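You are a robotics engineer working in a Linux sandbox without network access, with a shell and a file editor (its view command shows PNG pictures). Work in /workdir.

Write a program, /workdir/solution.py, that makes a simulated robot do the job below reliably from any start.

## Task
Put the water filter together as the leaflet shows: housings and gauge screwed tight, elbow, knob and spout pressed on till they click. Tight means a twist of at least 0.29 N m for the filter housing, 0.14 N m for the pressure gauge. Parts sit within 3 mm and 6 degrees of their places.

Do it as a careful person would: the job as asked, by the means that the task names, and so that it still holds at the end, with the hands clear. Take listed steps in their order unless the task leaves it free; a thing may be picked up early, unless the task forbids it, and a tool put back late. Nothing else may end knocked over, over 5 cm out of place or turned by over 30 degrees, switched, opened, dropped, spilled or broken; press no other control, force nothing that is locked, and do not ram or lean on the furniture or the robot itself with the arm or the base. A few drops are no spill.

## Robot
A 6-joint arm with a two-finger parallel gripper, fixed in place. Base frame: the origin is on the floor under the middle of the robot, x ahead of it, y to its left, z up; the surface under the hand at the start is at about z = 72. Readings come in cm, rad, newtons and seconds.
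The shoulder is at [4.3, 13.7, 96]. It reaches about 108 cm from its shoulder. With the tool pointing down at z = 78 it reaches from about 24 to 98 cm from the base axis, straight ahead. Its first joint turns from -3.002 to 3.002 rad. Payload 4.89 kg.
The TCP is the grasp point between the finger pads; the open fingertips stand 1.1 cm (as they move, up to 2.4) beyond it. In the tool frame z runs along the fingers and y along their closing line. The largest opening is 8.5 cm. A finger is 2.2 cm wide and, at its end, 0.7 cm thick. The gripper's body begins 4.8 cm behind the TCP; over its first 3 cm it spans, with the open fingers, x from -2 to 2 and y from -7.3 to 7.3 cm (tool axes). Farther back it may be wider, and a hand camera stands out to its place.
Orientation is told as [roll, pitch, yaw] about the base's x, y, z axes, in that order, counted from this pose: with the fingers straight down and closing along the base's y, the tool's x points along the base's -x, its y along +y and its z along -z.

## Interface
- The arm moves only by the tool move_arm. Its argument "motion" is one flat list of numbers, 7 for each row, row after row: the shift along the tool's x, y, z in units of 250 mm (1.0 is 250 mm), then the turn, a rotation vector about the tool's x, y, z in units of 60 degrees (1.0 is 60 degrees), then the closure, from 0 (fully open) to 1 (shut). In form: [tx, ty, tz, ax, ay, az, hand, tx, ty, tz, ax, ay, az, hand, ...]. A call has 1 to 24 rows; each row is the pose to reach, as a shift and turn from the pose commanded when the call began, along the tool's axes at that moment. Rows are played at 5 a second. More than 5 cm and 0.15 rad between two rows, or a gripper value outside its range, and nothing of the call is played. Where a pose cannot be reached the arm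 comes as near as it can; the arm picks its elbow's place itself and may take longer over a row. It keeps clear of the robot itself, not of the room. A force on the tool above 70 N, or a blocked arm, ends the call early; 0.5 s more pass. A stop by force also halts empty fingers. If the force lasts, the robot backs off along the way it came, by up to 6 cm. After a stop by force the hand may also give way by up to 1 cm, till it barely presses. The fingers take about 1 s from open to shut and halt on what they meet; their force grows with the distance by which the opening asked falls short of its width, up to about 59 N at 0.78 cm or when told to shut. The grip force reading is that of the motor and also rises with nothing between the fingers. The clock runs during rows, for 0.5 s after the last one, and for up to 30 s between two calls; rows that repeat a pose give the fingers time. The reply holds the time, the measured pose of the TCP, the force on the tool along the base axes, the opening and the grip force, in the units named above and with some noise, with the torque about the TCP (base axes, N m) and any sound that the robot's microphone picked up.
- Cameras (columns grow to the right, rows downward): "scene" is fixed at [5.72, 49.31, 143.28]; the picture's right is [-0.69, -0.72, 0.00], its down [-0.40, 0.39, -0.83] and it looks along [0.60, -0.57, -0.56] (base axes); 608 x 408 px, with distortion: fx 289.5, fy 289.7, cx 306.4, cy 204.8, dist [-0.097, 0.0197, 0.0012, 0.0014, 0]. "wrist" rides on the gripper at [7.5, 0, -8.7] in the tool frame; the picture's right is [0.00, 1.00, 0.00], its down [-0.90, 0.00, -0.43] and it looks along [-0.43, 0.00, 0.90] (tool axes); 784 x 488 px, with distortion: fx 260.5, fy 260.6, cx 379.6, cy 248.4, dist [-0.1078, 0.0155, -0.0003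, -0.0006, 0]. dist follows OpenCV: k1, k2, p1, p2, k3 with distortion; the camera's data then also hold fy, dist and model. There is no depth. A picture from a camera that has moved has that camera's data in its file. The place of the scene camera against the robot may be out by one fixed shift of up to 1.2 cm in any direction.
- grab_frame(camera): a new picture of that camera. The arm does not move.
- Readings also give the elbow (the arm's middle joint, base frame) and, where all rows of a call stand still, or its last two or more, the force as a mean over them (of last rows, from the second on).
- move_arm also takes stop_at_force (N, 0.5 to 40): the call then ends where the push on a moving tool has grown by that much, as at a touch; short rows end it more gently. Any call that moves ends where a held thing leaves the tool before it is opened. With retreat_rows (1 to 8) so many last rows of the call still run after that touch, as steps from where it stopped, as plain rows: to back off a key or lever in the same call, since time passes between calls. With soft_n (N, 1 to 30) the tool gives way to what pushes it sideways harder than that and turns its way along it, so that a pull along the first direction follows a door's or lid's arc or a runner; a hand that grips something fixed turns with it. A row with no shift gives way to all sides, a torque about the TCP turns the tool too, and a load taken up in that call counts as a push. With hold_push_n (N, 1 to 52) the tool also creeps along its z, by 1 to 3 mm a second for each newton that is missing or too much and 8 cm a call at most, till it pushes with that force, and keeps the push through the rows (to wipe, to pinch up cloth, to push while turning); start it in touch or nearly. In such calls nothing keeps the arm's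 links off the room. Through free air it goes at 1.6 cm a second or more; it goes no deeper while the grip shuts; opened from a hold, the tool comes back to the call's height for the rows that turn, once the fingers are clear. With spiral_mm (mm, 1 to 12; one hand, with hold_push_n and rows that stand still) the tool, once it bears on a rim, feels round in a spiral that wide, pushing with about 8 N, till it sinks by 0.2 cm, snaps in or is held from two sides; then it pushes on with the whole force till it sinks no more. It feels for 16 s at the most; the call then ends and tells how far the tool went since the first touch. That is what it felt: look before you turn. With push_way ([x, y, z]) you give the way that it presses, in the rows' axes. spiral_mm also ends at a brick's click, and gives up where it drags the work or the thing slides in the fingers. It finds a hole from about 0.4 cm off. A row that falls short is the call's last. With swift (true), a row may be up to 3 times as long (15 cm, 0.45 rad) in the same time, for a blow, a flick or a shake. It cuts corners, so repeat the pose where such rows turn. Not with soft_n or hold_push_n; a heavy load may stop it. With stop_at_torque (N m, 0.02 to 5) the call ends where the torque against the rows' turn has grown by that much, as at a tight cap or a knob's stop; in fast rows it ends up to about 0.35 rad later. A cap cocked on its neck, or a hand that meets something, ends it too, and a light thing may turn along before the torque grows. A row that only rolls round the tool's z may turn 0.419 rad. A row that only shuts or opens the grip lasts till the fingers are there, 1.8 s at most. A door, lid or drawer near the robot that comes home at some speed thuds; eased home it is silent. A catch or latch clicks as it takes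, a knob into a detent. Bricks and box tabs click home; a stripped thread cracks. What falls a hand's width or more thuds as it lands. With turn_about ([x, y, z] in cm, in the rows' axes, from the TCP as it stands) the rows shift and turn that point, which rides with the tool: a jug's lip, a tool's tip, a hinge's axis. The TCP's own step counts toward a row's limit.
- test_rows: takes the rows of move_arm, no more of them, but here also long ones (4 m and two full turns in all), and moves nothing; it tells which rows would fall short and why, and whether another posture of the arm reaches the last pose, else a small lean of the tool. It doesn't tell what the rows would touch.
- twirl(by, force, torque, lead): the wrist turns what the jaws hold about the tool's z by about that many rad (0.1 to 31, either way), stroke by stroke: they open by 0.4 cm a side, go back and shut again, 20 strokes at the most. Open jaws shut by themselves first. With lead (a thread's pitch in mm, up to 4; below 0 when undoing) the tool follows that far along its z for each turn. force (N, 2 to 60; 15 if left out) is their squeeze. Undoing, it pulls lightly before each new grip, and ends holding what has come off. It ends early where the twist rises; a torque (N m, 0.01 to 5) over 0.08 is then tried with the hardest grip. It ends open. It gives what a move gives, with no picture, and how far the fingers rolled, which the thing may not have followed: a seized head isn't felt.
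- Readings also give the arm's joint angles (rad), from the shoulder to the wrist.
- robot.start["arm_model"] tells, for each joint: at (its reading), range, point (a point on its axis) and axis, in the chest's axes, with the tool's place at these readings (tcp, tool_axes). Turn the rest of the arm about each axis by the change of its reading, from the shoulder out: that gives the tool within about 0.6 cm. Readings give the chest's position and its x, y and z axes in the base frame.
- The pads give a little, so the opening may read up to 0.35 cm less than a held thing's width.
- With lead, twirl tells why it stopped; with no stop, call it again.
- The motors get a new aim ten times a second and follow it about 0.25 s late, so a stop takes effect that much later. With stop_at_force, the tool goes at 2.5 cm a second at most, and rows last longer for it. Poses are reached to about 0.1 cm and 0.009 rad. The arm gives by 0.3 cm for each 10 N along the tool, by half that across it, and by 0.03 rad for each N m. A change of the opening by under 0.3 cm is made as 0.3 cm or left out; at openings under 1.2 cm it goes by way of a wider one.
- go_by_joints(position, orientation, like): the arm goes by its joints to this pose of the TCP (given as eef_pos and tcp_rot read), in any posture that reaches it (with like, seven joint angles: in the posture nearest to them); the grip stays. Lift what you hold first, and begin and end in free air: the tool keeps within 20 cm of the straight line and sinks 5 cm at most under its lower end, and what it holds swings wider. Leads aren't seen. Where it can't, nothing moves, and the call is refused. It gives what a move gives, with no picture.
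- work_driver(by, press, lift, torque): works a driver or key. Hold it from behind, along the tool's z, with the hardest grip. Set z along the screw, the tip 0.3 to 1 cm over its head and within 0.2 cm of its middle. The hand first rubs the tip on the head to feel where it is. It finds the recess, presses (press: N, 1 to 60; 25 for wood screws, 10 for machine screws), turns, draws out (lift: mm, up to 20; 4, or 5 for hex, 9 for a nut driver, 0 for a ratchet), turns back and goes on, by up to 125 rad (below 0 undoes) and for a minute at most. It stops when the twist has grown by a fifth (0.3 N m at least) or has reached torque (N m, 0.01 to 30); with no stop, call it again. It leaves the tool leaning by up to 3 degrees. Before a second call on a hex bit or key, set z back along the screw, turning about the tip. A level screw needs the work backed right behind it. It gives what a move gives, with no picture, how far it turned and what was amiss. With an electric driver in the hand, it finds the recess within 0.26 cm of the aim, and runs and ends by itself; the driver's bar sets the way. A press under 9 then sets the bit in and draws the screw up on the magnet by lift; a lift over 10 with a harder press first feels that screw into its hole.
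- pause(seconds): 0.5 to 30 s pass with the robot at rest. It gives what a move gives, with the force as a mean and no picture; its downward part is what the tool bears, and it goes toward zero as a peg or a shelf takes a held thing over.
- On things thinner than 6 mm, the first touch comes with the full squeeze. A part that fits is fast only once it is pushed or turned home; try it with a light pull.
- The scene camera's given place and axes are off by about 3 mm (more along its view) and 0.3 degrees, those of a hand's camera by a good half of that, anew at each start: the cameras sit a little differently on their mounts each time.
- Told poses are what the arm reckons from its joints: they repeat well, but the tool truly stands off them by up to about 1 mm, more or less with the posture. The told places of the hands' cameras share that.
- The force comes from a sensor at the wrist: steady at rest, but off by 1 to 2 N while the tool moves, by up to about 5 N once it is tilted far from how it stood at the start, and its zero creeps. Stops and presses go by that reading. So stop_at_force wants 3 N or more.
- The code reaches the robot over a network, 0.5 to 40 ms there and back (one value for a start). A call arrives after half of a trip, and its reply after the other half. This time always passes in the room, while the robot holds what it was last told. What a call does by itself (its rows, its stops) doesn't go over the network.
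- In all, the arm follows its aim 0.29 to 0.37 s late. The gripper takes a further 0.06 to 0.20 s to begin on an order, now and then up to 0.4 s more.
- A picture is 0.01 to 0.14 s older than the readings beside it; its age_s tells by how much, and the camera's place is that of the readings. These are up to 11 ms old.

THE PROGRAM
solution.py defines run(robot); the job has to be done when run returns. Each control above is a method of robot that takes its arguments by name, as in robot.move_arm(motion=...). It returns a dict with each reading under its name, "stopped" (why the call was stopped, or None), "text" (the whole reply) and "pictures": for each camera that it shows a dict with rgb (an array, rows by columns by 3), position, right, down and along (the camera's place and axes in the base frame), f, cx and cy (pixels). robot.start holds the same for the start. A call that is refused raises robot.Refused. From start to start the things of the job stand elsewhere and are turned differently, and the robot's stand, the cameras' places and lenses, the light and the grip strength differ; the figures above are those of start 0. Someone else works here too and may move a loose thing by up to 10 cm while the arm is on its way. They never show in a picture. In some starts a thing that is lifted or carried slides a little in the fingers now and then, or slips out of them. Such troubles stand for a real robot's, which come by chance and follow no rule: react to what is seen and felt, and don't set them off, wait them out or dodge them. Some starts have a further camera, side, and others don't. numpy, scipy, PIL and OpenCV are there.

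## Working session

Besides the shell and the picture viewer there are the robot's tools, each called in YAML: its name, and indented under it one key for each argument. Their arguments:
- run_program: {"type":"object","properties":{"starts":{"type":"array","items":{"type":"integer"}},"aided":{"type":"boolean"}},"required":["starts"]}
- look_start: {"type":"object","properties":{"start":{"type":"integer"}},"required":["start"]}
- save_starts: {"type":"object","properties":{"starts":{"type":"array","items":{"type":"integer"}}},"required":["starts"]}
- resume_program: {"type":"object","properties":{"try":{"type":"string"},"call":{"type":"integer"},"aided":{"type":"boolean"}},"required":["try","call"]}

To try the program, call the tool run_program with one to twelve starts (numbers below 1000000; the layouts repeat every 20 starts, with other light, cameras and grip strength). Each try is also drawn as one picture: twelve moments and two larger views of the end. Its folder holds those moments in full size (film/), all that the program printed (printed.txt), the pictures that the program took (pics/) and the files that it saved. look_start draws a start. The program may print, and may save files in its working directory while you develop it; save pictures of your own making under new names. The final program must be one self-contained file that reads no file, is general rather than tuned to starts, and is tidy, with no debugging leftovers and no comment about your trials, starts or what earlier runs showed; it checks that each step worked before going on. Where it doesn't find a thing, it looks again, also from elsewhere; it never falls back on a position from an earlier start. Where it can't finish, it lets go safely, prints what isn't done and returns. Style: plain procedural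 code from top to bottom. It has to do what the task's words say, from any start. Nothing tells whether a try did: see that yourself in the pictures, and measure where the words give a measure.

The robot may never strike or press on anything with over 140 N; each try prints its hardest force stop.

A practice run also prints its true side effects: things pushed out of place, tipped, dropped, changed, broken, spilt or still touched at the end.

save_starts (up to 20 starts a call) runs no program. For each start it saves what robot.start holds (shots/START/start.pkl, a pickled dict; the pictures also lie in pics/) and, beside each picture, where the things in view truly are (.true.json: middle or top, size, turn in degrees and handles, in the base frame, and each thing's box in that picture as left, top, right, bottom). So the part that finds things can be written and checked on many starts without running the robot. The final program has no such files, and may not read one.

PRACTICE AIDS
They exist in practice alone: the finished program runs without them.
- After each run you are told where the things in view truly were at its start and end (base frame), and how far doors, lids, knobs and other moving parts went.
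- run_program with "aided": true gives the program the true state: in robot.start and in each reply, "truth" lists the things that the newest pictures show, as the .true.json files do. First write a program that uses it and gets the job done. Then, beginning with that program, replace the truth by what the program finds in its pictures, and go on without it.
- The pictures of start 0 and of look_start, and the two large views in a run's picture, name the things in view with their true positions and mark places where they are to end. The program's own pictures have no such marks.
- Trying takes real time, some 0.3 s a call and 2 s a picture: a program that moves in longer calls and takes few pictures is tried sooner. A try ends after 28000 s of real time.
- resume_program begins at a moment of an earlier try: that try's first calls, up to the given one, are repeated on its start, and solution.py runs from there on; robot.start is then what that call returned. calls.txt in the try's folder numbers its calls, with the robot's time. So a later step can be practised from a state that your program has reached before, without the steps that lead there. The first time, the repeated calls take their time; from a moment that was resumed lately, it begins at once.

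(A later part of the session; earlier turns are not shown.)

```bash
cd /workdir && cat src/c_* src/d_*
```

```text
# ---------------------------------------------------------------- pictures

def told_pose(camera):
    pose = shift(*camera["position"])
    pose[:3, :3] = Rotation.from_matrix(np.transpose([camera["right"], camera["down"], camera["along"]])).as_matrix()
    return pose


def make_view(camera, tool, opening):
    rgb = cv2.GaussianBlur(np.asarray(camera["rgb"], np.float32), (0, 0), 0.6)
    lens = np.array([[camera["f"], 0, camera["cx"]], [0, camera["fy"], camera["cy"]], [0, 0, 1]])
    view = SimpleNamespace(told=told_pose(camera), tool=tool, rgb=rgb, lens=lens, dist=np.array(camera["dist"]), maps={})
    rows, columns = rgb.shape[:2]
    pixels = grid(np.arange(1.5, rows, 4), np.arange(1.5, columns, 4))[..., ::-1]
    flat = cv2.undistortPointsIter(pixels.reshape(-1, 1, 2), lens, view.dist, None, None, (3, 30, 1e-6))[:, 0]
    rays = unit(np.c_[flat, np.ones(len(flat))])
    spheres = hand_spheres(round(opening, 1))
    spheres = spheres[(spheres[:, 0] < 3) & (spheres[:, 2] > -11)]
    places = apply(np.linalg.inv(camera_pose(view)) @ tool, spheres[:, :3])
    along = rays @ places.T
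    margin = np.where(spheres[:, 3] > 0.8, 0.55, 0.25)
    covered = ((along > 0) & ((places ** 2).sum(1) - along ** 2 < (spheres[:, 3] + margin) ** 2)).any(1)
    view.hand = cv2.resize(covered.reshape(pixels.shape[:2]).astype(np.uint8), (columns, rows))
    view.hand[:3] = view.hand[-3:] = view.hand[:, :3] = view.hand[:, -3:] = 1
    return view


def camera_pose(view):
    return view.told @ world.mount


def pixels_of(view, local):
    """Pixels of points given in the camera's frame; far outside the picture for those out of its field."""
    depth = np.maximum(local[..., 2], 1e-3)
    x, y = local[..., 0] / depth, local[..., 1] / depth
    k1, k2, p1, p2, k3 = view.dist
    square = x * x + y * y
    scale = 1 + square * (k1 + square * (k2 + square * k3))
    bent = np.stack([x * scale + 2 * p1 * x * y + p2 * (square + 2 * x * x),
                     y * scale + p1 * (square + 2 * y * y) + 2 * p2 * x * y], -1)
    bent = np.where(square[..., None] < 5, bent, 2 * unit(np.stack([x, y], -1)))
    return bent * np.diag(view.lens)[:2] + view.lens[:2, 2]


def project(view, points):
    return pixels_of(view, apply(np.linalg.inv(camera_pose(view)), points))


def sample(image, pixels, outside=0.0):
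    return map_coordinates(image, [pixels[..., 1], pixels[..., 0]], output=np.float32, order=1, cval=outside)


def seen_values(view, image, points):
    pixels = project(view, points)
    return sample(image, pixels)[sample(view.hand, pixels, 1) == 0]


def raw_tones(view):
    """Log brightness, redness and blueness of each pixel."""
    red, green, blue = np.moveaxis(np.log(view.rgb + 8), -1, 0)
    return (red + green + blue) / 3, red - green, blue - green


def learn_colour_cast(views):
    """The bare front of the table serves as the grey card."""
    points = grid(np.arange(37, 50), np.arange(-30, 30), [TABLE])
    world.cast = [np.median(np.concatenate([seen_values(view, raw_tones(view)[i], points) for view in views]))
                  for i in (1, 2)]


def tones(view):
    """The raw tones against those of the table."""
    if "tones" not in view.maps:
        light, red, blue = raw_tones(view)
        level = np.percentile(seen_values(view, light, grid(np.arange(35, 100), np.arange(-45, 45), [TABLE])), 45)
        view.maps["tones"] = [light - level] + [cv2.GaussianBlur(tone - cast, (0, 0), 0.8)
                                                for tone, cast in zip((red, blue), world.cast)]
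        view.maps["colours"] = np.moveaxis((view.rgb + 8) / np.exp(level + np.insert(world.cast, 1, 0)), -1, 0)
    return view.maps["tones"]


def colours(view):
    """Red, green and blue, scaled so that the table is about 1 in each."""
    tones(view)
    return view.maps["colours"]


def surroundings(light, size=31):
    small = cv2.resize(np.clip(128 + 80 * light, 0, 255).astype(np.uint8), None, fx=0.25, fy=0.25)
    return (cv2.resize(cv2.medianBlur(small, size), light.shape[::-1]).astype(np.float32) - 128) / 80


def likeness(view, kind):
    """How much each pixel looks like a thing of that kind, from 0 to 1."""
    if kind not in view.maps:
        light, red, blue = tones(view)
        plain = 1 - ramp(np.hypot(red, blue), 0.2, 0.35)
        dark = ramp(-light, 0.4, 0.85) * plain
        white = ramp(light - surroundings(light), 0.0, 0.25) * ramp(blue - red, -0.12, -0.04) * ramp(red, -0.1, -0.05)
        if kind == "knob":
            image = ramp(red + 0.7 * blue, 0.25, 0.6)
        elif kind in ("softener", "brass"):
            image = ramp(-blue - 0.5 * red, 0.25, 0.55)
        elif kind == "elbow":
            image = ramp(blue - red, 0.35, 0.75)
        elif kind == "housing":
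            image = ramp(-red, 0.015, 0.085) * (1 - ramp(blue - red, 0.45, 0.7))
        elif kind == "tray":
            image = ramp(red - blue + 0.2 * light, -0.05, 0.2) * plain
        elif kind in ("seal", "carbon", "dark"):
            image = dark
        elif kind in ("sediment", "white"):
            image = white
        elif kind == "gauge":
            image = np.maximum(dark, white)
        elif kind == "spout":
            sheen = light + 3.5 * blue
            image = ramp(sheen - surroundings(sheen, 9), -0.03, 0.22)
        else:
            smooth = cv2.GaussianBlur(light, (0, 0), 0.7)
            slope = np.hypot(*np.gradient(smooth))
            image = ramp(cv2.GaussianBlur(slope, (0, 0), 1.2), 0.008, 0.05)
        view.maps[kind] = image.astype(np.float32)
    return view.maps[kind]


def blind_mask(view, solids, margin=2):
    """Pixels that show the hand or one of these solids."""
    mask = np.zeros_like(view.hand)
    for solid in solids:
        cv2.fillConvexPoly(mask, cv2.convexHull(project(view, corners(solid)).round().astype(np.int32)), 1)
    return cv2.dilate(mask, np.ones((2 * margin + 1,) * 2, np.uint8)) | view.hand


def fuse(views, images, masks, points, doubt=0.3):
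    """Mean of what the views show at these points in space, and how many views see each of them."""
    total = count = 0
    for view, image, mask in zip(views, images, masks):
        pixels = project(view, points).astype(np.float32)
        free = 1.0 - cv2.remap(mask, pixels, None, cv2.INTER_NEAREST, borderValue=1)
        total = total + free * cv2.remap(image, pixels, None, cv2.INTER_LINEAR)
        count = count + free
    return (total / (count + doubt)).astype(np.float32), count


# ---------------------------------------------------------------- fitting shapes to edges

def silhouette(solids, eye):
    """Points on the outlines of rods as seen from the eye: places, tangents and the middles of their rods."""
    found = []
    for pose, (radius, half) in solids:
        x, y, z = apply(np.linalg.inv(pose), eye)
        if radius < 0.55 and half > 0.1:
            rims = np.zeros((0, 3))
        else:
            rims = circle(int(12 + 10 * radius))
        for end in (-1, 1):
            edge = rims[(rims @ (x, y, 0) > radius) != (end * z > half)]
            found.append((pose, edge * radius + end * half * Z, np.cross(Z, edge)))
        if np.hypot(x, y) > radius:
            count = int(half / 0.25) + 1
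            heights = (np.arange(count) + 0.5) * 2 * half / count - half
            for angle in np.arctan2(y, x) + np.array([-1, 1]) * np.arccos(radius / np.hypot(x, y)):
                side = radius * np.array([np.cos(angle), np.sin(angle), 0])
                found.append((pose, side + heights[:, None] * Z, np.tile(Z, (count, 1))))
    return (np.vstack([apply(pose, points) for pose, points, _ in found]),
            np.vstack([tangents @ pose[:3, :3].T for pose, _, tangents in found]),
            np.vstack([np.tile(pose[:3, 3], (len(points), 1)) for pose, points, _ in found]))


def outer_edge(view, solids, mask):
    """The stretches of the solids' outline that stand against the background: places, pixels and normals."""
    points, tangents, middles = silhouette(solids, camera_pose(view)[:3, 3])
    pixels = project(view, points)
    normals = unit(project(view, points + 0.01 * tangents) - pixels)[:, ::-1] * (1, -1)
    normals *= np.sign(((pixels - project(view, middles)) * normals).sum(1))[:, None]
    keep = (sample(mask, pixels, 1) == 0) & (sample(mask, pixels + 2 * normals, 1) == 0)
    if len(solids) > 1:
        own = np.zeros_like(mask)
        for solid in solids:
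            hull = cv2.convexHull((project(view, corners(solid)) * 16).astype(np.int32))
            cv2.fillConvexPoly(own, hull, 1, shift=4)
        keep &= sample(own, pixels + 2.5 * normals) < 0.5
    return points[keep], pixels[keep], normals[keep]


def find_edges(view, mix, pixels, normals, reach):
    """Offset in pixels to the best edge within reach along each normal, and its weight.

    mix weighs red, green and blue into what falls off outward at the edge; None takes any contrast.
    """
    steps, spacing = np.linspace(-reach - 2, reach + 2, 41, retstep=True)
    line = pixels[:, None] + steps[None, :, None] * normals[:, None]
    slopes = np.stack([gaussian_filter1d(sample(colour, line), 0.8 / spacing, order=1) / spacing
                       for colour in colours(view)], -1)
    strength = np.linalg.norm(slopes, axis=-1) if mix is None else -slopes @ mix
    rated = np.sqrt(np.maximum(strength, 0)) * (1 - 0.5 * (steps / reach) ** 2)
    best = np.where(abs(steps) <= reach, rated, -9).argmax(1)
    before, peak, after = (strength[np.arange(len(best)), best + i] for i in (-1, 0, 1))
    between = np.clip(0.5 * (before - after) / np.minimum(before - 2 * peak + after, -1e-6), -2, 2)
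    return steps[best] + between * spacing, ramp(peak, 0.012, 0.06)


def faces(view, solid):
    """Whether the solid shows; a thin disc is a mark that shows only from its front."""
    pose, half = solid
    return half[-1] > 0.1 or unit(camera_pose(view)[:3, 3] - pose[:3, 3]) @ pose[:3, 2] > 0.25


def fit_shape(cues, pose, views, masks, spread, reach, axes=np.eye(3), calibrate=False):
    """Moves the pose till the outlines lie on edges in all views; returns it and the share of them borne out.

    A cue is a list of solids and the colour mix of their edge. spread tells how far the pose may be off:
    three shifts and three turns, in the given axes. With calibrate the camera's seat is corrected as well.
    """
    own_pivot = outline_points(cues[0][0]).mean(0)
    stiffness = 1 / np.r_[spread, [0.5, 0.5, 0.5, 0.005, 0.005, 0.005] if calibrate else [1e-6] * 6] ** 2
    moved, support = np.zeros(12), 0.0
    for share in (1, 1, 0.6, 0.4, 0.2, 0, 0):
        pivot, found = apply(pose, own_pivot), []
        for (view, mask), (solids, mix) in product(zip(views, masks), cues):
            solids = [solid for solid in placed(pose, solids) if faces(view, solid)]
            points, pixels, normals = outer_edge(view, solids, mask) if solids else ([], [], [])
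            if len(points) < 5:
                continue
            to_camera = np.linalg.inv(camera_pose(view))
            local = apply(to_camera, points)
            scale = view.lens[0, 0] / np.linalg.norm(local, axis=1).mean()
            span = max(share * reach * scale, 1.5 + 0.05 * scale)
            miss, weight = find_edges(view, mix, pixels, normals, span)
            pull = np.stack([((pixels_of(view, local + 0.01 * axis) - pixels) * normals).sum(1) * 100
                             for axis in (X, Y, Z)], 1)
            true_pull = pull @ to_camera[:3, :3]
            rows = np.c_[true_pull @ axes, np.cross(points - pivot, true_pull) @ axes, -pull, -np.cross(local, pull)]
            hits = weight * np.exp(-0.5 * (miss / (0.4 + 0.04 * scale)) ** 2)
            found.append((rows / span, miss / span, weight, hits))
        if not found:
            return pose, 0.0
        rows, misses, weights, hits = (np.concatenate(item) for item in zip(*found))
        step = np.zeros(12)
        for width in (1, 0.5, 0.3, 0.3):
            trust = weights / (1 + ((misses - rows @ step) / width) ** 2) * (8 if calibrate else 400 / (len(rows) + 50))
            step = np.linalg.solve((rows.T * trust) @ rows + np.diag(stiffness),
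                                   (rows.T * trust) @ misses - stiffness * moved)
        moved += step
        pose = shift(*axes @ step[:3]) @ about(pivot, axes @ step[3:6]) @ pose
        if calibrate:
            world.mount = world.mount @ shift(*step[6:9]) @ turn(step[9:])
        support = hits.sum() / (len(hits) + 10)
    return pose, support


def agreement(patches, pose, views, masks):
    """How well the solids, painted in their looks one over the other, match the pictures, against what is around."""
    inside, around = [], []
    for view, mask in zip(views, masks):
        labels = np.zeros_like(mask)
        for label, (solids, _) in enumerate(patches, 1):
            for solid in placed(pose, solids):
                if faces(view, solid):
                    hull = cv2.convexHull((project(view, corners(solid)) * 16).astype(np.int32))
                    cv2.fillConvexPoly(labels, hull, label, shift=4)
        band = cv2.dilate(labels, np.ones((9, 9), np.uint8)) & ~cv2.dilate(labels, np.ones((3, 3), np.uint8))
        around.append(likeness(view, patches[0][1])[(band > 0) & (labels == 0) & (mask == 0)])
        inside += [likeness(view, look)[(labels == label) & (mask == 0)] for label, (_, look) in enumerate(patches, 1)]
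    inside, around = np.concatenate(inside), np.concatenate(around)
    return inside.sum() / (len(inside) + 30) - around.sum() / (len(around) + 30)


# ---------------------------------------------------------------- finding things

CELL = 0.4
UPRIGHT, FLIPPED, LYING = np.eye(4), turn(np.pi * X), turn(np.pi / 2 * X)
RESTS = {
    "seal": [UPRIGHT],
    "housing": [UPRIGHT, LYING],
    "gauge": [UPRIGHT, turn(55 * DEG * X), LYING, FLIPPED],
    "knob": [UPRIGHT, LYING],
    "elbow": [LYING, LYING.T, UPRIGHT, FLIPPED, turn(65 * DEG * Y)],
    "spout": [LYING, LYING.T],
    **{kind: [UPRIGHT, LYING] for kind in CARTRIDGES},
}
FINDING_ORDER = ["softener", "knob", "elbow", "housing", "carbon", "seal", "sediment", "gauge", "spout"]
KEYED = ("elbow", "spout")
ROUND_AND_STANDING = ["knob", "gauge"] + CARTRIDGES
LIFTS = {"seal": (0.0, 0.6, 1.4, 3.5), "spout": (0.2, 0.9, 3.8)}
SPOUT_PIECES = [slice(0, 1), slice(1, 2), slice(2, 6), slice(6, None)]
DARK, LIGHT = np.array([0, -1.0, 0]), np.array([0, 1.0, 0])
DIAL = [post(1.75, 3.38, 3.4)]
BORES = [post(0.7, 10.48, 10.5), post(0.7, 0.02, 0)]
CUES = {
    "seal": [(SHAPES["seal"], DARK)],
    "housing": [([post(2.7, 0, 12.8)], np.array([-3.5, 2.8, 0.7]))],
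    "gauge": [(SHAPES["gauge"][:1], DARK), (DIAL, LIGHT)],
    "knob": [(SHAPES["knob"], np.array([0.3, -1, 0]))],
    "elbow": [(SHAPES["elbow"], np.array([-1.0, 0, 0.3]))],
    "spout": [(SHAPES["spout"], np.array([0.3, -2.2, 2.8]))],
    "sediment": [(SHAPES["sediment"], None), (BORES, DARK)],
    "carbon": [(SHAPES["carbon"], DARK)],
    "softener": [(SHAPES["softener"], np.array([0.25, 0, -1])), (BORES, DARK)],
}
PATCHES = {kind: [(solids, kind)] for kind, solids in SHAPES.items()}
PATCHES["gauge"] = [(SHAPES["gauge"][:1], "dark"), (DIAL, "white")]


def layer(low, high, height):
    return grid(np.arange(low[0], high[0], CELL), np.arange(low[1], high[1], CELL), [height])[:, :, 0]


def stencil(solids, height, border=1.2):
    """A pattern that answers to the solids' cross-section standing out from what lies around it."""
    reach = (np.ceil((abs(outline_points(solids)[:, :2]).max() + border) / CELL) + 0.01) * CELL
    gap = distance(layer((-reach, -reach), (reach, reach), height), solids)
    inside, around = ramp(-gap, -0.15, 0.15), 1.0 * ((gap > 0.35) & (gap < border))
    return (inside / inside.sum() - around / around.sum()).astype(np.float32)


def respond(image, pattern):
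    return cv2.filter2D(image, -1, pattern, borderType=cv2.BORDER_CONSTANT)


def best_cell(scores, points):
    index = np.unravel_index(scores.argmax(), scores.shape)
    return scores[index], points[index].copy()


def find_flat(cues, points):
    """Score and pose of a large thing that stands about square to the robot; a cue is an image, solids and a height."""
    best = []
    for yaw in np.arange(-14, 15, 2) * DEG:
        scores = sum(respond(image, stencil(placed(turn(yaw * Z), solids), height)) for image, solids, height in cues)
        score, (x, y, _) = best_cell(scores, points)
        best.append((score, shift(x, y) @ turn(yaw * Z)))
    return max(best, key=lambda item: item[0])


def find_base(views):
    points, masks = layer((35, -45), (110, 45), BASE_TOP), [view.hand for view in views]
    image, _ = fuse(views, [np.clip(tones(view)[0], -0.6, 0.6) for view in views], masks, points)
    _, pose = find_flat([(image, BASE_BODY, BASE_TOP), (-0.7 * image, BASE_MARKS[:4], BASE_TOP)], points)
    return fit_base(pose, views, masks, 1.0)


def fit_base(pose, views, masks, reach, calibrate=False):
    studs = placed(pose, BASE_STUDS)
    masks = [mask | blind_mask(view, studs, 1) for view, mask in zip(views, masks)]
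    return fit_shape([(BASE_MARKS, DARK)], pose, views, masks, [1, 1, 1e-4, 1e-5, 1e-5, 0.1], reach, calibrate=calibrate)


def contrast(views, inner, outer):
    """Colour steps between pairs of points, taken over the views that see both; the first tone keeps its sign."""
    total = count = 0
    for view in views:
        a, b = project(view, inner), project(view, outer)
        free = (sample(view.hand, a, 1) == 0) & (sample(view.hand, b, 1) == 0)
        steps = np.stack([sample(tone, a) - sample(tone, b) for tone in tones(view)], -1)
        total = total + (np.clip(steps * (1, 4, 4), -0.5, 0.5) * free[..., None]).sum(-2)
        count = count + free.sum(-1)
    return total / (count[..., None] + 5)


def find_room(views):
    """The table stands in a corner of two walls, and the leaflet leans on the back one."""
    base_x, base_y = world.base[:2, 3]
    lefts = base_y + np.arange(28, 60, 0.25)
    edge = grid(base_x + np.arange(-30, 15), lefts, [TABLE])[:, :, 0].swapaxes(0, 1)
    corner = edge - TABLE_WIDTH * Y
    steps = contrast(views, edge - 0.5 * Y, edge + 0.5 * Y)[:, 0] + contrast(views, corner - 1.5 * Y, corner)[:, 0]
    left = lefts[steps.argmax()]

    slope = np.array([LEAFLET_LEAN, 0, LEAFLET_HEIGHT])
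    feet = grid(base_x + np.arange(4, 20, 0.25), base_y + np.arange(-10, 20, 0.25), [TABLE])
    line = feet + np.linspace(0.03, 0.6, 14)[:, None] * slope
    steps = sum(contrast(views, line + side * (LEAFLET_WIDTH / 2 - 0.3) * Y,
                         line + side * (LEAFLET_WIDTH / 2 + 0.3) * Y)[..., 0] for side in (-1, 1))
    foot, half = best_cell(steps, feet[:, :, 0])[1], LEAFLET_WIDTH / 2
    face = placed(turn(np.arctan2(LEAFLET_LEAN, LEAFLET_HEIGHT) * Y),
                  [block((-0.2, -half, 0), (0.5, half, np.linalg.norm(slope)))])
    world.leaflet = placed(shift(*foot), face + [block((0, -half, 0), (LEAFLET_DEPTH, half, 0.5))])
    back = foot[0] + LEAFLET_DEPTH
    world.low, world.high = np.array([back - TABLE_DEPTH, left - TABLE_WIDTH]), np.array([back, left])


def find_trays(views):
    """One tray lies on each side of the base; the right one has pegs."""
    points = layer(world.low - 3, world.high + 3, TABLE + 1.2)
    masks = [blind_mask(view, world.leaflet + base_solids()) for view in views]
    beige, edges = (fuse(views, [likeness(view, kind) for view in views], masks, points)[0] for kind in ("tray", "edge"))
    world.trays = []
    for side, extras in ((1, []), (-1, TRAY_PEGS)):
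        on_side = (side * (points[..., 1] - world.base[1, 3]) > 0) & (points[..., 1] > world.low[1] + 1)
        cues = [(beige * on_side, TRAY[:1], TABLE + 0.3), (2 * edges * on_side, TRAY[1:], TABLE + 1.2)]
        score, pose = find_flat(cues, points)
        if score > 0.4:
            world.trays.append(placed(pose, TRAY + extras))


def resting(kind, rest, yaw):
    """Pose of a part that rests this way at height zero, with its middle over the origin."""
    pose = turn(yaw * Z) @ rest @ shift(*-middle(kind))
    return shift(z=-outline_points(placed(pose, SHAPES[kind]))[:, 2].min()) @ pose


@lru_cache(maxsize=None)
def stencils(kind, rest_index):
    """For each turn of a resting part: its pose and patterns, each with a height and a look, that must all answer."""
    rest = RESTS[kind][rest_index]
    alike = kind not in KEYED and abs(rest[2, 2]) > 0.9
    full = 2 * np.pi if kind in KEYED + ("gauge",) else np.pi
    found = []
    for yaw in [0.0] if alike else np.arange(0, full, (6 if kind in ("spout", "housing") else 12) * DEG):
        pose = resting(kind, rest, yaw)
        solids = placed(pose, SHAPES[kind])
        top, level = outline_points(solids)[:, 2].max(), solids[0][0][2, 3]
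        if kind == "spout":
            pieces = [(solids[cut], 0.5 if top < 8 else solids[cut][0][0][2, 3], kind) for cut in SPOUT_PIECES]
        elif kind == "gauge" and rest_index == 0:
            pieces = [(placed(pose, DIAL), 3.39, "white"), (solids, level, "gauge")]
        elif kind == "gauge":
            pieces = [(solids[:1], level, "gauge"), (solids[1:], solids[1][0][2, 3], "brass")]
        else:
            pieces = [(solids, height, kind) for height in (top * np.array([0.15, 0.45, 0.75, 0.97]) if top > 8 else [level])]
        found.append((pose, [(round(height, 1), look, stencil(piece, height)) for piece, height, look in pieces]))
    return found


def floor_under(points):
    """Height of the table, of a tray's floor or of the base below each point."""
    level = points * (1, 1, 0) + (TABLE + 0.3) * Z
    on_tray, on_base = (distance(level, solids) < -0.25 for solids in ([tray[0] for tray in world.trays], base_solids()[:1]))
    return np.where(on_base, BASE_TOP, TABLE + 0.6 * on_tray)


def proposals(kind, views, masks, low, high):
    """The likeliest poses of a part of that kind within the bounds, a few for each way it can rest."""
    points = layer(low - 8, high + 8, TABLE)
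    floor = floor_under(points)
    within = ((points[..., :2] >= low) & (points[..., :2] <= high)).all(-1) & (distance(points, world.leaflet) > 1)
    slices, found = {}, []
    for rest_index, lift in product(range(len(RESTS[kind])), LIFTS.get(kind, (0.3, 3.5))):
        allowed = within & ((floor == BASE_TOP) == (lift > 3))
        for pose, patterns in stencils(kind, rest_index) if allowed.any() else []:
            scores = 0
            for height, look, pattern in patterns:
                if (lift + height, look) not in slices:
                    images = [likeness(view, look) for view in views]
                    slices[lift + height, look] = fuse(views, images, masks, points + (lift + height) * Z)[0]
                scores = scores + np.sqrt(np.maximum(respond(slices[lift + height, look], pattern), 0)) / len(patterns)
            scores = scores ** 2 * allowed
            for _ in range(2):
                score, place = best_cell(scores, points)
                scores[np.linalg.norm(points - place, axis=-1) < 4] = 0
                place[2] = TABLE + lift if kind in LIFTS else floor_under(place)
                found.append((score, rest_index, shift(*place) @ pose))
    found.sort(key=lambda item: -item[0])
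    kept = []
    for score, rest_index, pose in found:
        rivals = [other for _, index, other in kept if index == rest_index]
        if score > max(0.4 * found[0][0], 0.05) and len(rivals) < 3 and not any(
                abs(pose - other)[:3, :3].max() < 0.5 and abs(pose - other)[:3, 3].max() < 3 for other in rivals):
            kept.append((score, rest_index, pose))
    return [(score, pose) for score, _, pose in kept]


def hiding(view, targets, solids):
    """Those of the solids that stand between the camera and the target points."""
    eye = camera_pose(view)[:3, 3]
    sight = targets + np.arange(1.5, 25, 0.7)[:, None, None] * unit(eye - targets)
    return [solid for solid in solids if distance(sight, [solid]).min() < 0.2]


def masks_for(part, views, others):
    targets = outline_points(solids_of([part]))
    targets = targets[::len(targets) // 24 + 1]
    return [blind_mask(view, hiding(view, targets, others)) for view in views]


def fit_resting(part, views, others, reach):
    """Fits a part that rests somewhere and rates how well it explains the pictures."""
    masks = masks_for(part, views, others)
    level = abs(part.pose[2, 2]) > 0.99 and part.kind != "spout"
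    height, tilt = (0.3, 0.05) if part.kind == "seal" or not level else (0.04, 0.003)
    part.pose, part.support = fit_shape(CUES[part.kind], part.pose, views, masks, [2, 2, height, tilt, tilt, 0.3], reach)
    part.score = agreement(PATCHES[part.kind], part.pose, views, masks)
    return part.support + part.score


def mouth_evidence(housing, views, masks):
    """Above zero if the housing's mouth is at the end where its pose has it: the open end is the less tinted."""
    redness = []
    for height in (0.0, 12.9):
        values = []
        for view, mask in zip(views, masks):
            points = apply(housing.pose, circle(12) * 1.2 + height * Z)
            if abs(unit(camera_pose(view)[:3, 3] - points[0]) @ housing.pose[:3, 2]) > 0.25:
                pixels = project(view, points)
                values += list(sample(tones(view)[1], pixels)[sample(mask, pixels, 1) == 0])
        if len(values) < 5:
            return 0.0
        redness.append(np.median(values))
    return redness[0] - redness[1]


def borders():
    """The table's open edges and its joints with the walls."""
    (front, right), (back, left) = world.low, world.high
    rim = [(front, right, TABLE), (front, left, TABLE), (back, left, TABLE), (back, right, TABLE)]
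    return tube(rim[:3], 3.5) + tube(rim[2:] + rim[:1], 0.7)


def find_part(kind, views, others, low, high, hints=()):
    """The best part of that kind within the bounds that is none of the others, or None."""
    fixed = world.leaflet + base_solids() + solids_of(others + fitted())
    clutter = borders() if kind == "spout" else []
    masks = [blind_mask(view, fixed, 3) | blind_mask(view, clutter, 1) for view in views]
    best = None
    found = proposals(kind, views, masks, np.maximum(low, world.low + 1), np.minimum(high, world.high - 1))
    for score, pose in found + [(max([0.3] + [score for score, _ in found]), hint) for hint in hints]:
        part = SimpleNamespace(kind=kind, pose=pose)
        part.merit = fit_resting(part, views, fixed, 1.5 if kind == "housing" else 0.8) + score
        part.merit -= 0.2 * (kind in ROUND_AND_STANDING and part.pose[2, 2] < 0.95)
        if best is None or part.merit > best.merit:
            best = part
    return best
```

```bash
cd /workdir && cat src/e_* src/f_*
```

```text
# ---------------------------------------------------------------- moving

ROWS_PER_CALL, ROW_SHIFT, ROW_TURN, ROW_ROLL = 24, 4.5, 0.14, 0.4
ABOVE_LOOSE_PARTS = 87.0


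class Setback(Exception):
    """Something did not work out; the program recovers and tries the step again."""


def tool_pose(place, spin=0.0, lean=np.zeros(3)):
    return shift(*place) @ turn(lean) @ turn(spin * Z) @ DOWN


def lean_and_spin(pose):
    lean = unit(np.cross(-Z, pose[:3, 2])) * np.arccos(np.clip(-pose[2, 2], -1, 1))
    return lean, heading(turn(-lean) @ pose @ DOWN)


def leg(start, end, step=ROW_SHIFT):
    """Poses on the straight way, with the wrist rolling the way round that its joint allows."""
    (lean, spin), (end_lean, end_spin) = lean_and_spin(start), lean_and_spin(end)
    joints = posture(np.array([start, end]))
    sweep = np.diff(joints.pan - joints.roll)[0]
    sweep += wrap(end_spin - spin - sweep)
    way, tilt = end[:3, 3] - start[:3, 3], end_lean - lean
    count = int(max(np.linalg.norm(way) / step, (np.linalg.norm(tilt) + abs(sweep)) / ROW_TURN)) + 1
    return np.array([tool_pose(start[:3, 3] + share * way, spin + share * sweep, lean + share * tilt)
                     for share in np.arange(1, count + 1) / count])


def note(reply):
    arm.reply = reply
    arm.measured = shift(*reply["eef_pos"]) @ turn(Rotation.from_euler("xyz", reply["tcp_rot"]).as_rotvec()) @ DOWN
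    arm.heard += str(reply.get("heard", ""))
    return reply


def holding():
    return arm.reply["gripper_width"] > arm.opening + 0.12


def play(poses, **limits):
    """Sends the poses as rows. Returns whether they ran to their end, or False if one of the limits ended them."""
    for first in range(0, len(poses), ROWS_PER_CALL):
        chunk = np.array(poses[first:first + ROWS_PER_CALL])
        steps = np.linalg.inv(arm.pose) @ chunk
        rows = np.c_[steps[:, :3, 3] / 25, Rotation.from_matrix(steps[:, :3, :3]).as_rotvec() / (np.pi / 3),
                     np.full(len(steps), 1 - arm.opening / FULL_OPENING)]
        reply = note(arm.robot.move_arm(motion=rows.ravel().tolist(), **limits))
        fell_short = "out of reach" in reply["text"]
        arm.pose = arm.measured if reply["stopped"] or fell_short or "hold_push_n" in limits else chunk[-1]
        if arm.held and not holding():
            arm.held = None
            raise Setback("the part slipped out of the fingers")
        if "left the tool" in (reply["stopped"] or ""):
            return play(leg(arm.pose, poses[-1], 1.0), **limits)
        if fell_short or (reply["stopped"] and not limits):
            raise Setback(reply["stopped"] or "a pose was out of reach")
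        if reply["stopped"]:
            return False
    return True


def move(goal, step=ROW_SHIFT):
    play(leg(arm.pose, goal, step))


def settle(goal):
    """Goes to a pose in free air and takes out what the arm stands off it."""
    play([*leg(arm.pose, goal), goal])
    if np.linalg.norm(arm.measured[:3, 3] - goal[:3, 3]) > 0.1 or abs(arm.measured - goal)[:3, :3].max() > 0.01:
        arm.pose = arm.measured
        play([*leg(arm.pose, goal), goal])


def feel(goal, force=4.0, step=0.15):
    """Moves gently toward the goal. Returns whether the tool met something on the way."""
    return not play(leg(arm.pose, goal, step), stop_at_force=force)


def upward_force():
    return arm.reply["contact_force"][2]


def ease_off(zero, rest):
    """Rises till the tool presses down with no more than the given force."""
    if upward_force() - zero > rest + 1.5:
        move(shift(z=0.03 * (upward_force() - zero - rest)) @ arm.pose)


def set_opening(opening):
    if abs(opening - arm.opening) > 0.01:
        arm.opening = opening
        play([arm.pose])


def floors():
    return [block((*world.low, 0), (*world.high, TABLE))] + [tray[0] for tray in world.trays] + base_solids()[:1]


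def obstacles(but=None):
    (front, right), (back, left) = world.low, world.high
    walls = [block((front - 50, right - 20, 0), (back + 20, right + 0.7, 200)),
             block((back - 0.3, right, 0), (back + 20, left + 50, 200))]
    parts = [part for part in world.parts if part is not but and part is not arm.held]
    return (walls + world.leaflet + [solid for tray in world.trays for solid in tray[1:]] + base_solids()[1:]
            + solids_of(parts + [part for part in fitted() if part.kind not in ["seal"]]))


def moving_spheres(opening, part=None):
    """Spheres on the hand and points on the part that it holds, in the tool frame."""
    load = outline_points(placed(part.grip, SHAPES[part.kind])) if part else np.zeros((0, 3))
    load = load[::len(load) // 150 + 1]
    return np.vstack([hand_spheres(round(opening, 1)), np.c_[load, np.zeros(len(load))]])


def places_of(spheres, poses):
    return np.einsum("nij,kj->nki", poses[:, :3, :3], spheres[:, :3]) + poses[:, None, :3, 3]


def clearance(poses, spheres, solids):
    """For each pose the least gap between the arm and the solids; far below zero where it is out of reach."""
    joints = posture(poses)
    gaps = np.c_[distance(places_of(spheres, poses), solids, 7.0) - spheres[:, 3],
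                 distance(joints.links, solids) - LINK_RADII - 1]
    return np.where(joints.reachable, gaps.min(1), -9)


def routes(start, goal):
    """Lists of waypoints: first the plain ways over the top, then roundabout ones."""
    yield [goal]
    for height, pull in product((91, 95, 99, 103, 107), (0, 6, 14)):
        yield [shift(*max(height - end[2, 3], 0) * Z - pull * unit((end[:3, 3] - SHOULDER) * (1, 1, 0))) @ end
               for end in (start, goal)] + [goal]
    chance = np.random.default_rng(0)
    for _ in range(200):
        up, down = (shift(*chance.uniform((-6, -4, 0), (1, 6, 16)) * (chance.random() < 0.5 or Z)) for _ in range(2))
        hub = tool_pose(chance.uniform((50, -15, 96), (75, 25, 112)), chance.uniform(-2, 2))
        yield [up @ start, hub, down @ goal, goal]


def travel(goal):
    """Goes to the goal by the cheapest of the routes that keep clear of all that is known."""
    spheres, solids = moving_spheres(arm.reply["gripper_width"], arm.held), obstacles() + floors()
    least = min(0.8, clearance(np.array([arm.pose, goal]), spheres, solids).min() - 0.15)
    best_cost, best = np.inf, None
    for index, route in enumerate(routes(arm.pose, goal)):
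        if best and index > 15:
            break
        poses = np.vstack([[arm.pose]] + [leg(a, b, 1.5) for a, b in zip([arm.pose] + route, route)])
        steps, joints = np.diff(poses[:, :3, 3], axis=0), posture(poses)
        low = (places_of(spheres, poses)[1:, :, 2] - spheres[:, 3]).min(1) < ABOVE_LOOSE_PARTS
        cost = np.linalg.norm(steps, axis=1).sum() + 3 * np.linalg.norm(steps[low, :2], axis=1).sum()
        if cost < best_cost and joints.reachable[1:].all() and abs(np.diff(joints.roll)).max() < 1:
            gaps = clearance(poses[1:], spheres, solids)
            cost += 6 * np.maximum(2.5 - gaps, 0).sum()
            if cost < best_cost and gaps.min() > max(least, -1):
                best_cost, best = cost, route
    if best is None:
        raise Setback("no clear way was found")
    for waypoint in best[:-1]:
        if abs(waypoint - arm.pose).max() > 0.01:
            move(waypoint)
    settle(goal)


# ---------------------------------------------------------------- looking

SURVEY_PLACES = [(61, -18), (61, 10), (61, 36), (78, 33), (80, 8), (80, -18)]
SURVEY_HEIGHT = 106.0
LEAST_MERIT = {"spout": 0.6}


def look():
    camera = arm.robot.grab_frame(camera="wrist")["pictures"]["wrist"]
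    return make_view(camera, told_pose(camera) @ np.linalg.inv(arm.camera_seat), arm.reply["gripper_width"])


def look_from(pose):
    travel(pose)
    return look()


def look_past_fingers(pose):
    """Shut fingers hide the least; they shut only where they have room."""
    travel(pose)
    set_opening(0)
    return look()


def visible_share(view, targets, solids):
    sight = targets + np.arange(1.5, 25, 0.7)[:, None, None] * unit(camera_pose(view)[:3, 3] - targets)
    free = (sample(view.hand, project(view, targets), 1) == 0) & (distance(sight, solids, 1.0).min(0) > 0.2)
    return free.mean()


def viewpoints(targets, count, but=None, height=92.0):
    """Tool poses that show the target points unhidden, from near by and from different sides."""
    spot, solids, options = targets.mean(0), obstacles(but), []
    for x, y, spin in product((-12, -5, 2, 9, 16), (-14, -7, 0, 7, 14), np.array([0, -50, 50, -100, 100]) * DEG):
        pose = tool_pose((spot[0] + x, spot[1] + y, height), spin)
        view = SimpleNamespace(**{**vars(world.sample_view), "told": pose @ arm.camera_seat})
        eye, along = view.told[:3, 3], view.told[:3, 2]
        if unit(spot - eye) @ along > 0.75:
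            nearness = 25 / np.linalg.norm(spot - eye)
            options.append((pose, unit(spot - eye), visible_share(view, targets, solids) ** 2 * nearness * (1 - 0.08 * abs(spin))))
    gaps = clearance(np.array([option[0] for option in options]), np.vstack([moving_spheres(0), moving_spheres(7)]), obstacles())
    options, chosen = [option for option, gap in zip(options, gaps) if gap > 2], []
    for _ in range(count if options else 0):
        chosen.append(max(options, key=lambda option: option[2] * min(
            [0.9] + [np.linalg.norm(option[1] - other[1]) for other in chosen])))
    return sorted([option[0] for option in chosen], key=lambda pose: heading(pose @ DOWN))


def look_around(targets, count, but=None, height=92.0):
    return [look_past_fingers(pose) for pose in viewpoints(targets, count, but, height)]


def loose_kinds():
    kinds = [step.kind for step in STEPS[len(world.done):]]
    return sorted(kinds, key=FINDING_ORDER.index)


def credible(part):
    return part is not None and part.merit > LEAST_MERIT.get(part.kind, 1.0)


def survey():
    """Looks over the whole table and finds the room, the base and all loose parts."""
    world.parts = []
    views = [look_past_fingers(tool_pose((x, y, SURVEY_HEIGHT))) for x, y in SURVEY_PLACES]
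    world.sample_view = views[0]
    learn_colour_cast(views)
    world.base, _ = find_base(views)
    find_room(views)
    find_trays(views)
    views += calibrate_camera()
    for x, y in ((-12, -36), (12, -36), (-6, 30)):
        views += look_around(apply(world.base, circle(8) * 9 + (x, y, TABLE + 1)), 1, height=96)
    for kind in loose_kinds():
        part = find_part(kind, views, world.parts, world.low, world.high)
        if credible(part):
            world.parts.append(part)


def calibrate_camera():
    """Views of the base's marks with the hand turned each way tell how the camera sits on it."""
    poses = [tool_pose(apply(world.base, (x, y, 94)), spin * DEG)
             for x, y, spin in ((-3, -6, -95), (-6, 0, -45), (-7, 0, 0), (-6, 0, 45), (-3, 6, 95), (-14, 0, 150))]
    gaps = clearance(np.array(poses), moving_spheres(0), obstacles())
    views = [look_from(pose) for pose, gap in zip(poses, gaps) if gap > 2]
    world.base, _ = fit_base(world.base, views, [view.hand for view in views], 0.6, calibrate=True)
    return views


def around(part):
    """The solids that may hide some of this part."""
    return world.leaflet + base_solids() + solids_of([other for other in world.parts if other is not part] + fitted())


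def find_near(part, views, radius):
    others = [other for other in world.parts if other is not part]
    return find_part(part.kind, views, others, centre(part)[:2] - radius, centre(part)[:2] + radius, [part.pose])


def still_there(part, views, view):
    """Refines the part's pose with one more view and tells whether that view bears it out."""
    before = centre(part)
    fit_resting(part, views + [view], around(part), 0.4)
    return np.linalg.norm(centre(part) - before) < 0.6


def spread_points(part):
    points = outline_points(solids_of([part]))
    return points[::len(points) // 24 + 1]


def inspect(part):
    """Looks at a loose part from near by and brings its pose up to date. Returns the views."""
    for _ in range(3):
        views, before = look_around(spread_points(part), 3, part), centre(part)
        found = find_near(part, views, 12) if views else None
        if not credible(found):
            break
        part.pose, part.merit, part.support, part.score = found.pose, found.merit, found.support, found.score
        if np.linalg.norm(centre(part) - before) < 4:
            if part.kind == "housing" and mouth_evidence(part, views, masks_for(part, views, around(part))) < 0:
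                part.pose = part.pose @ about(middle(part.kind), np.pi * X)
            return views
    raise Setback(f"the {part.kind} is not where it was")
```

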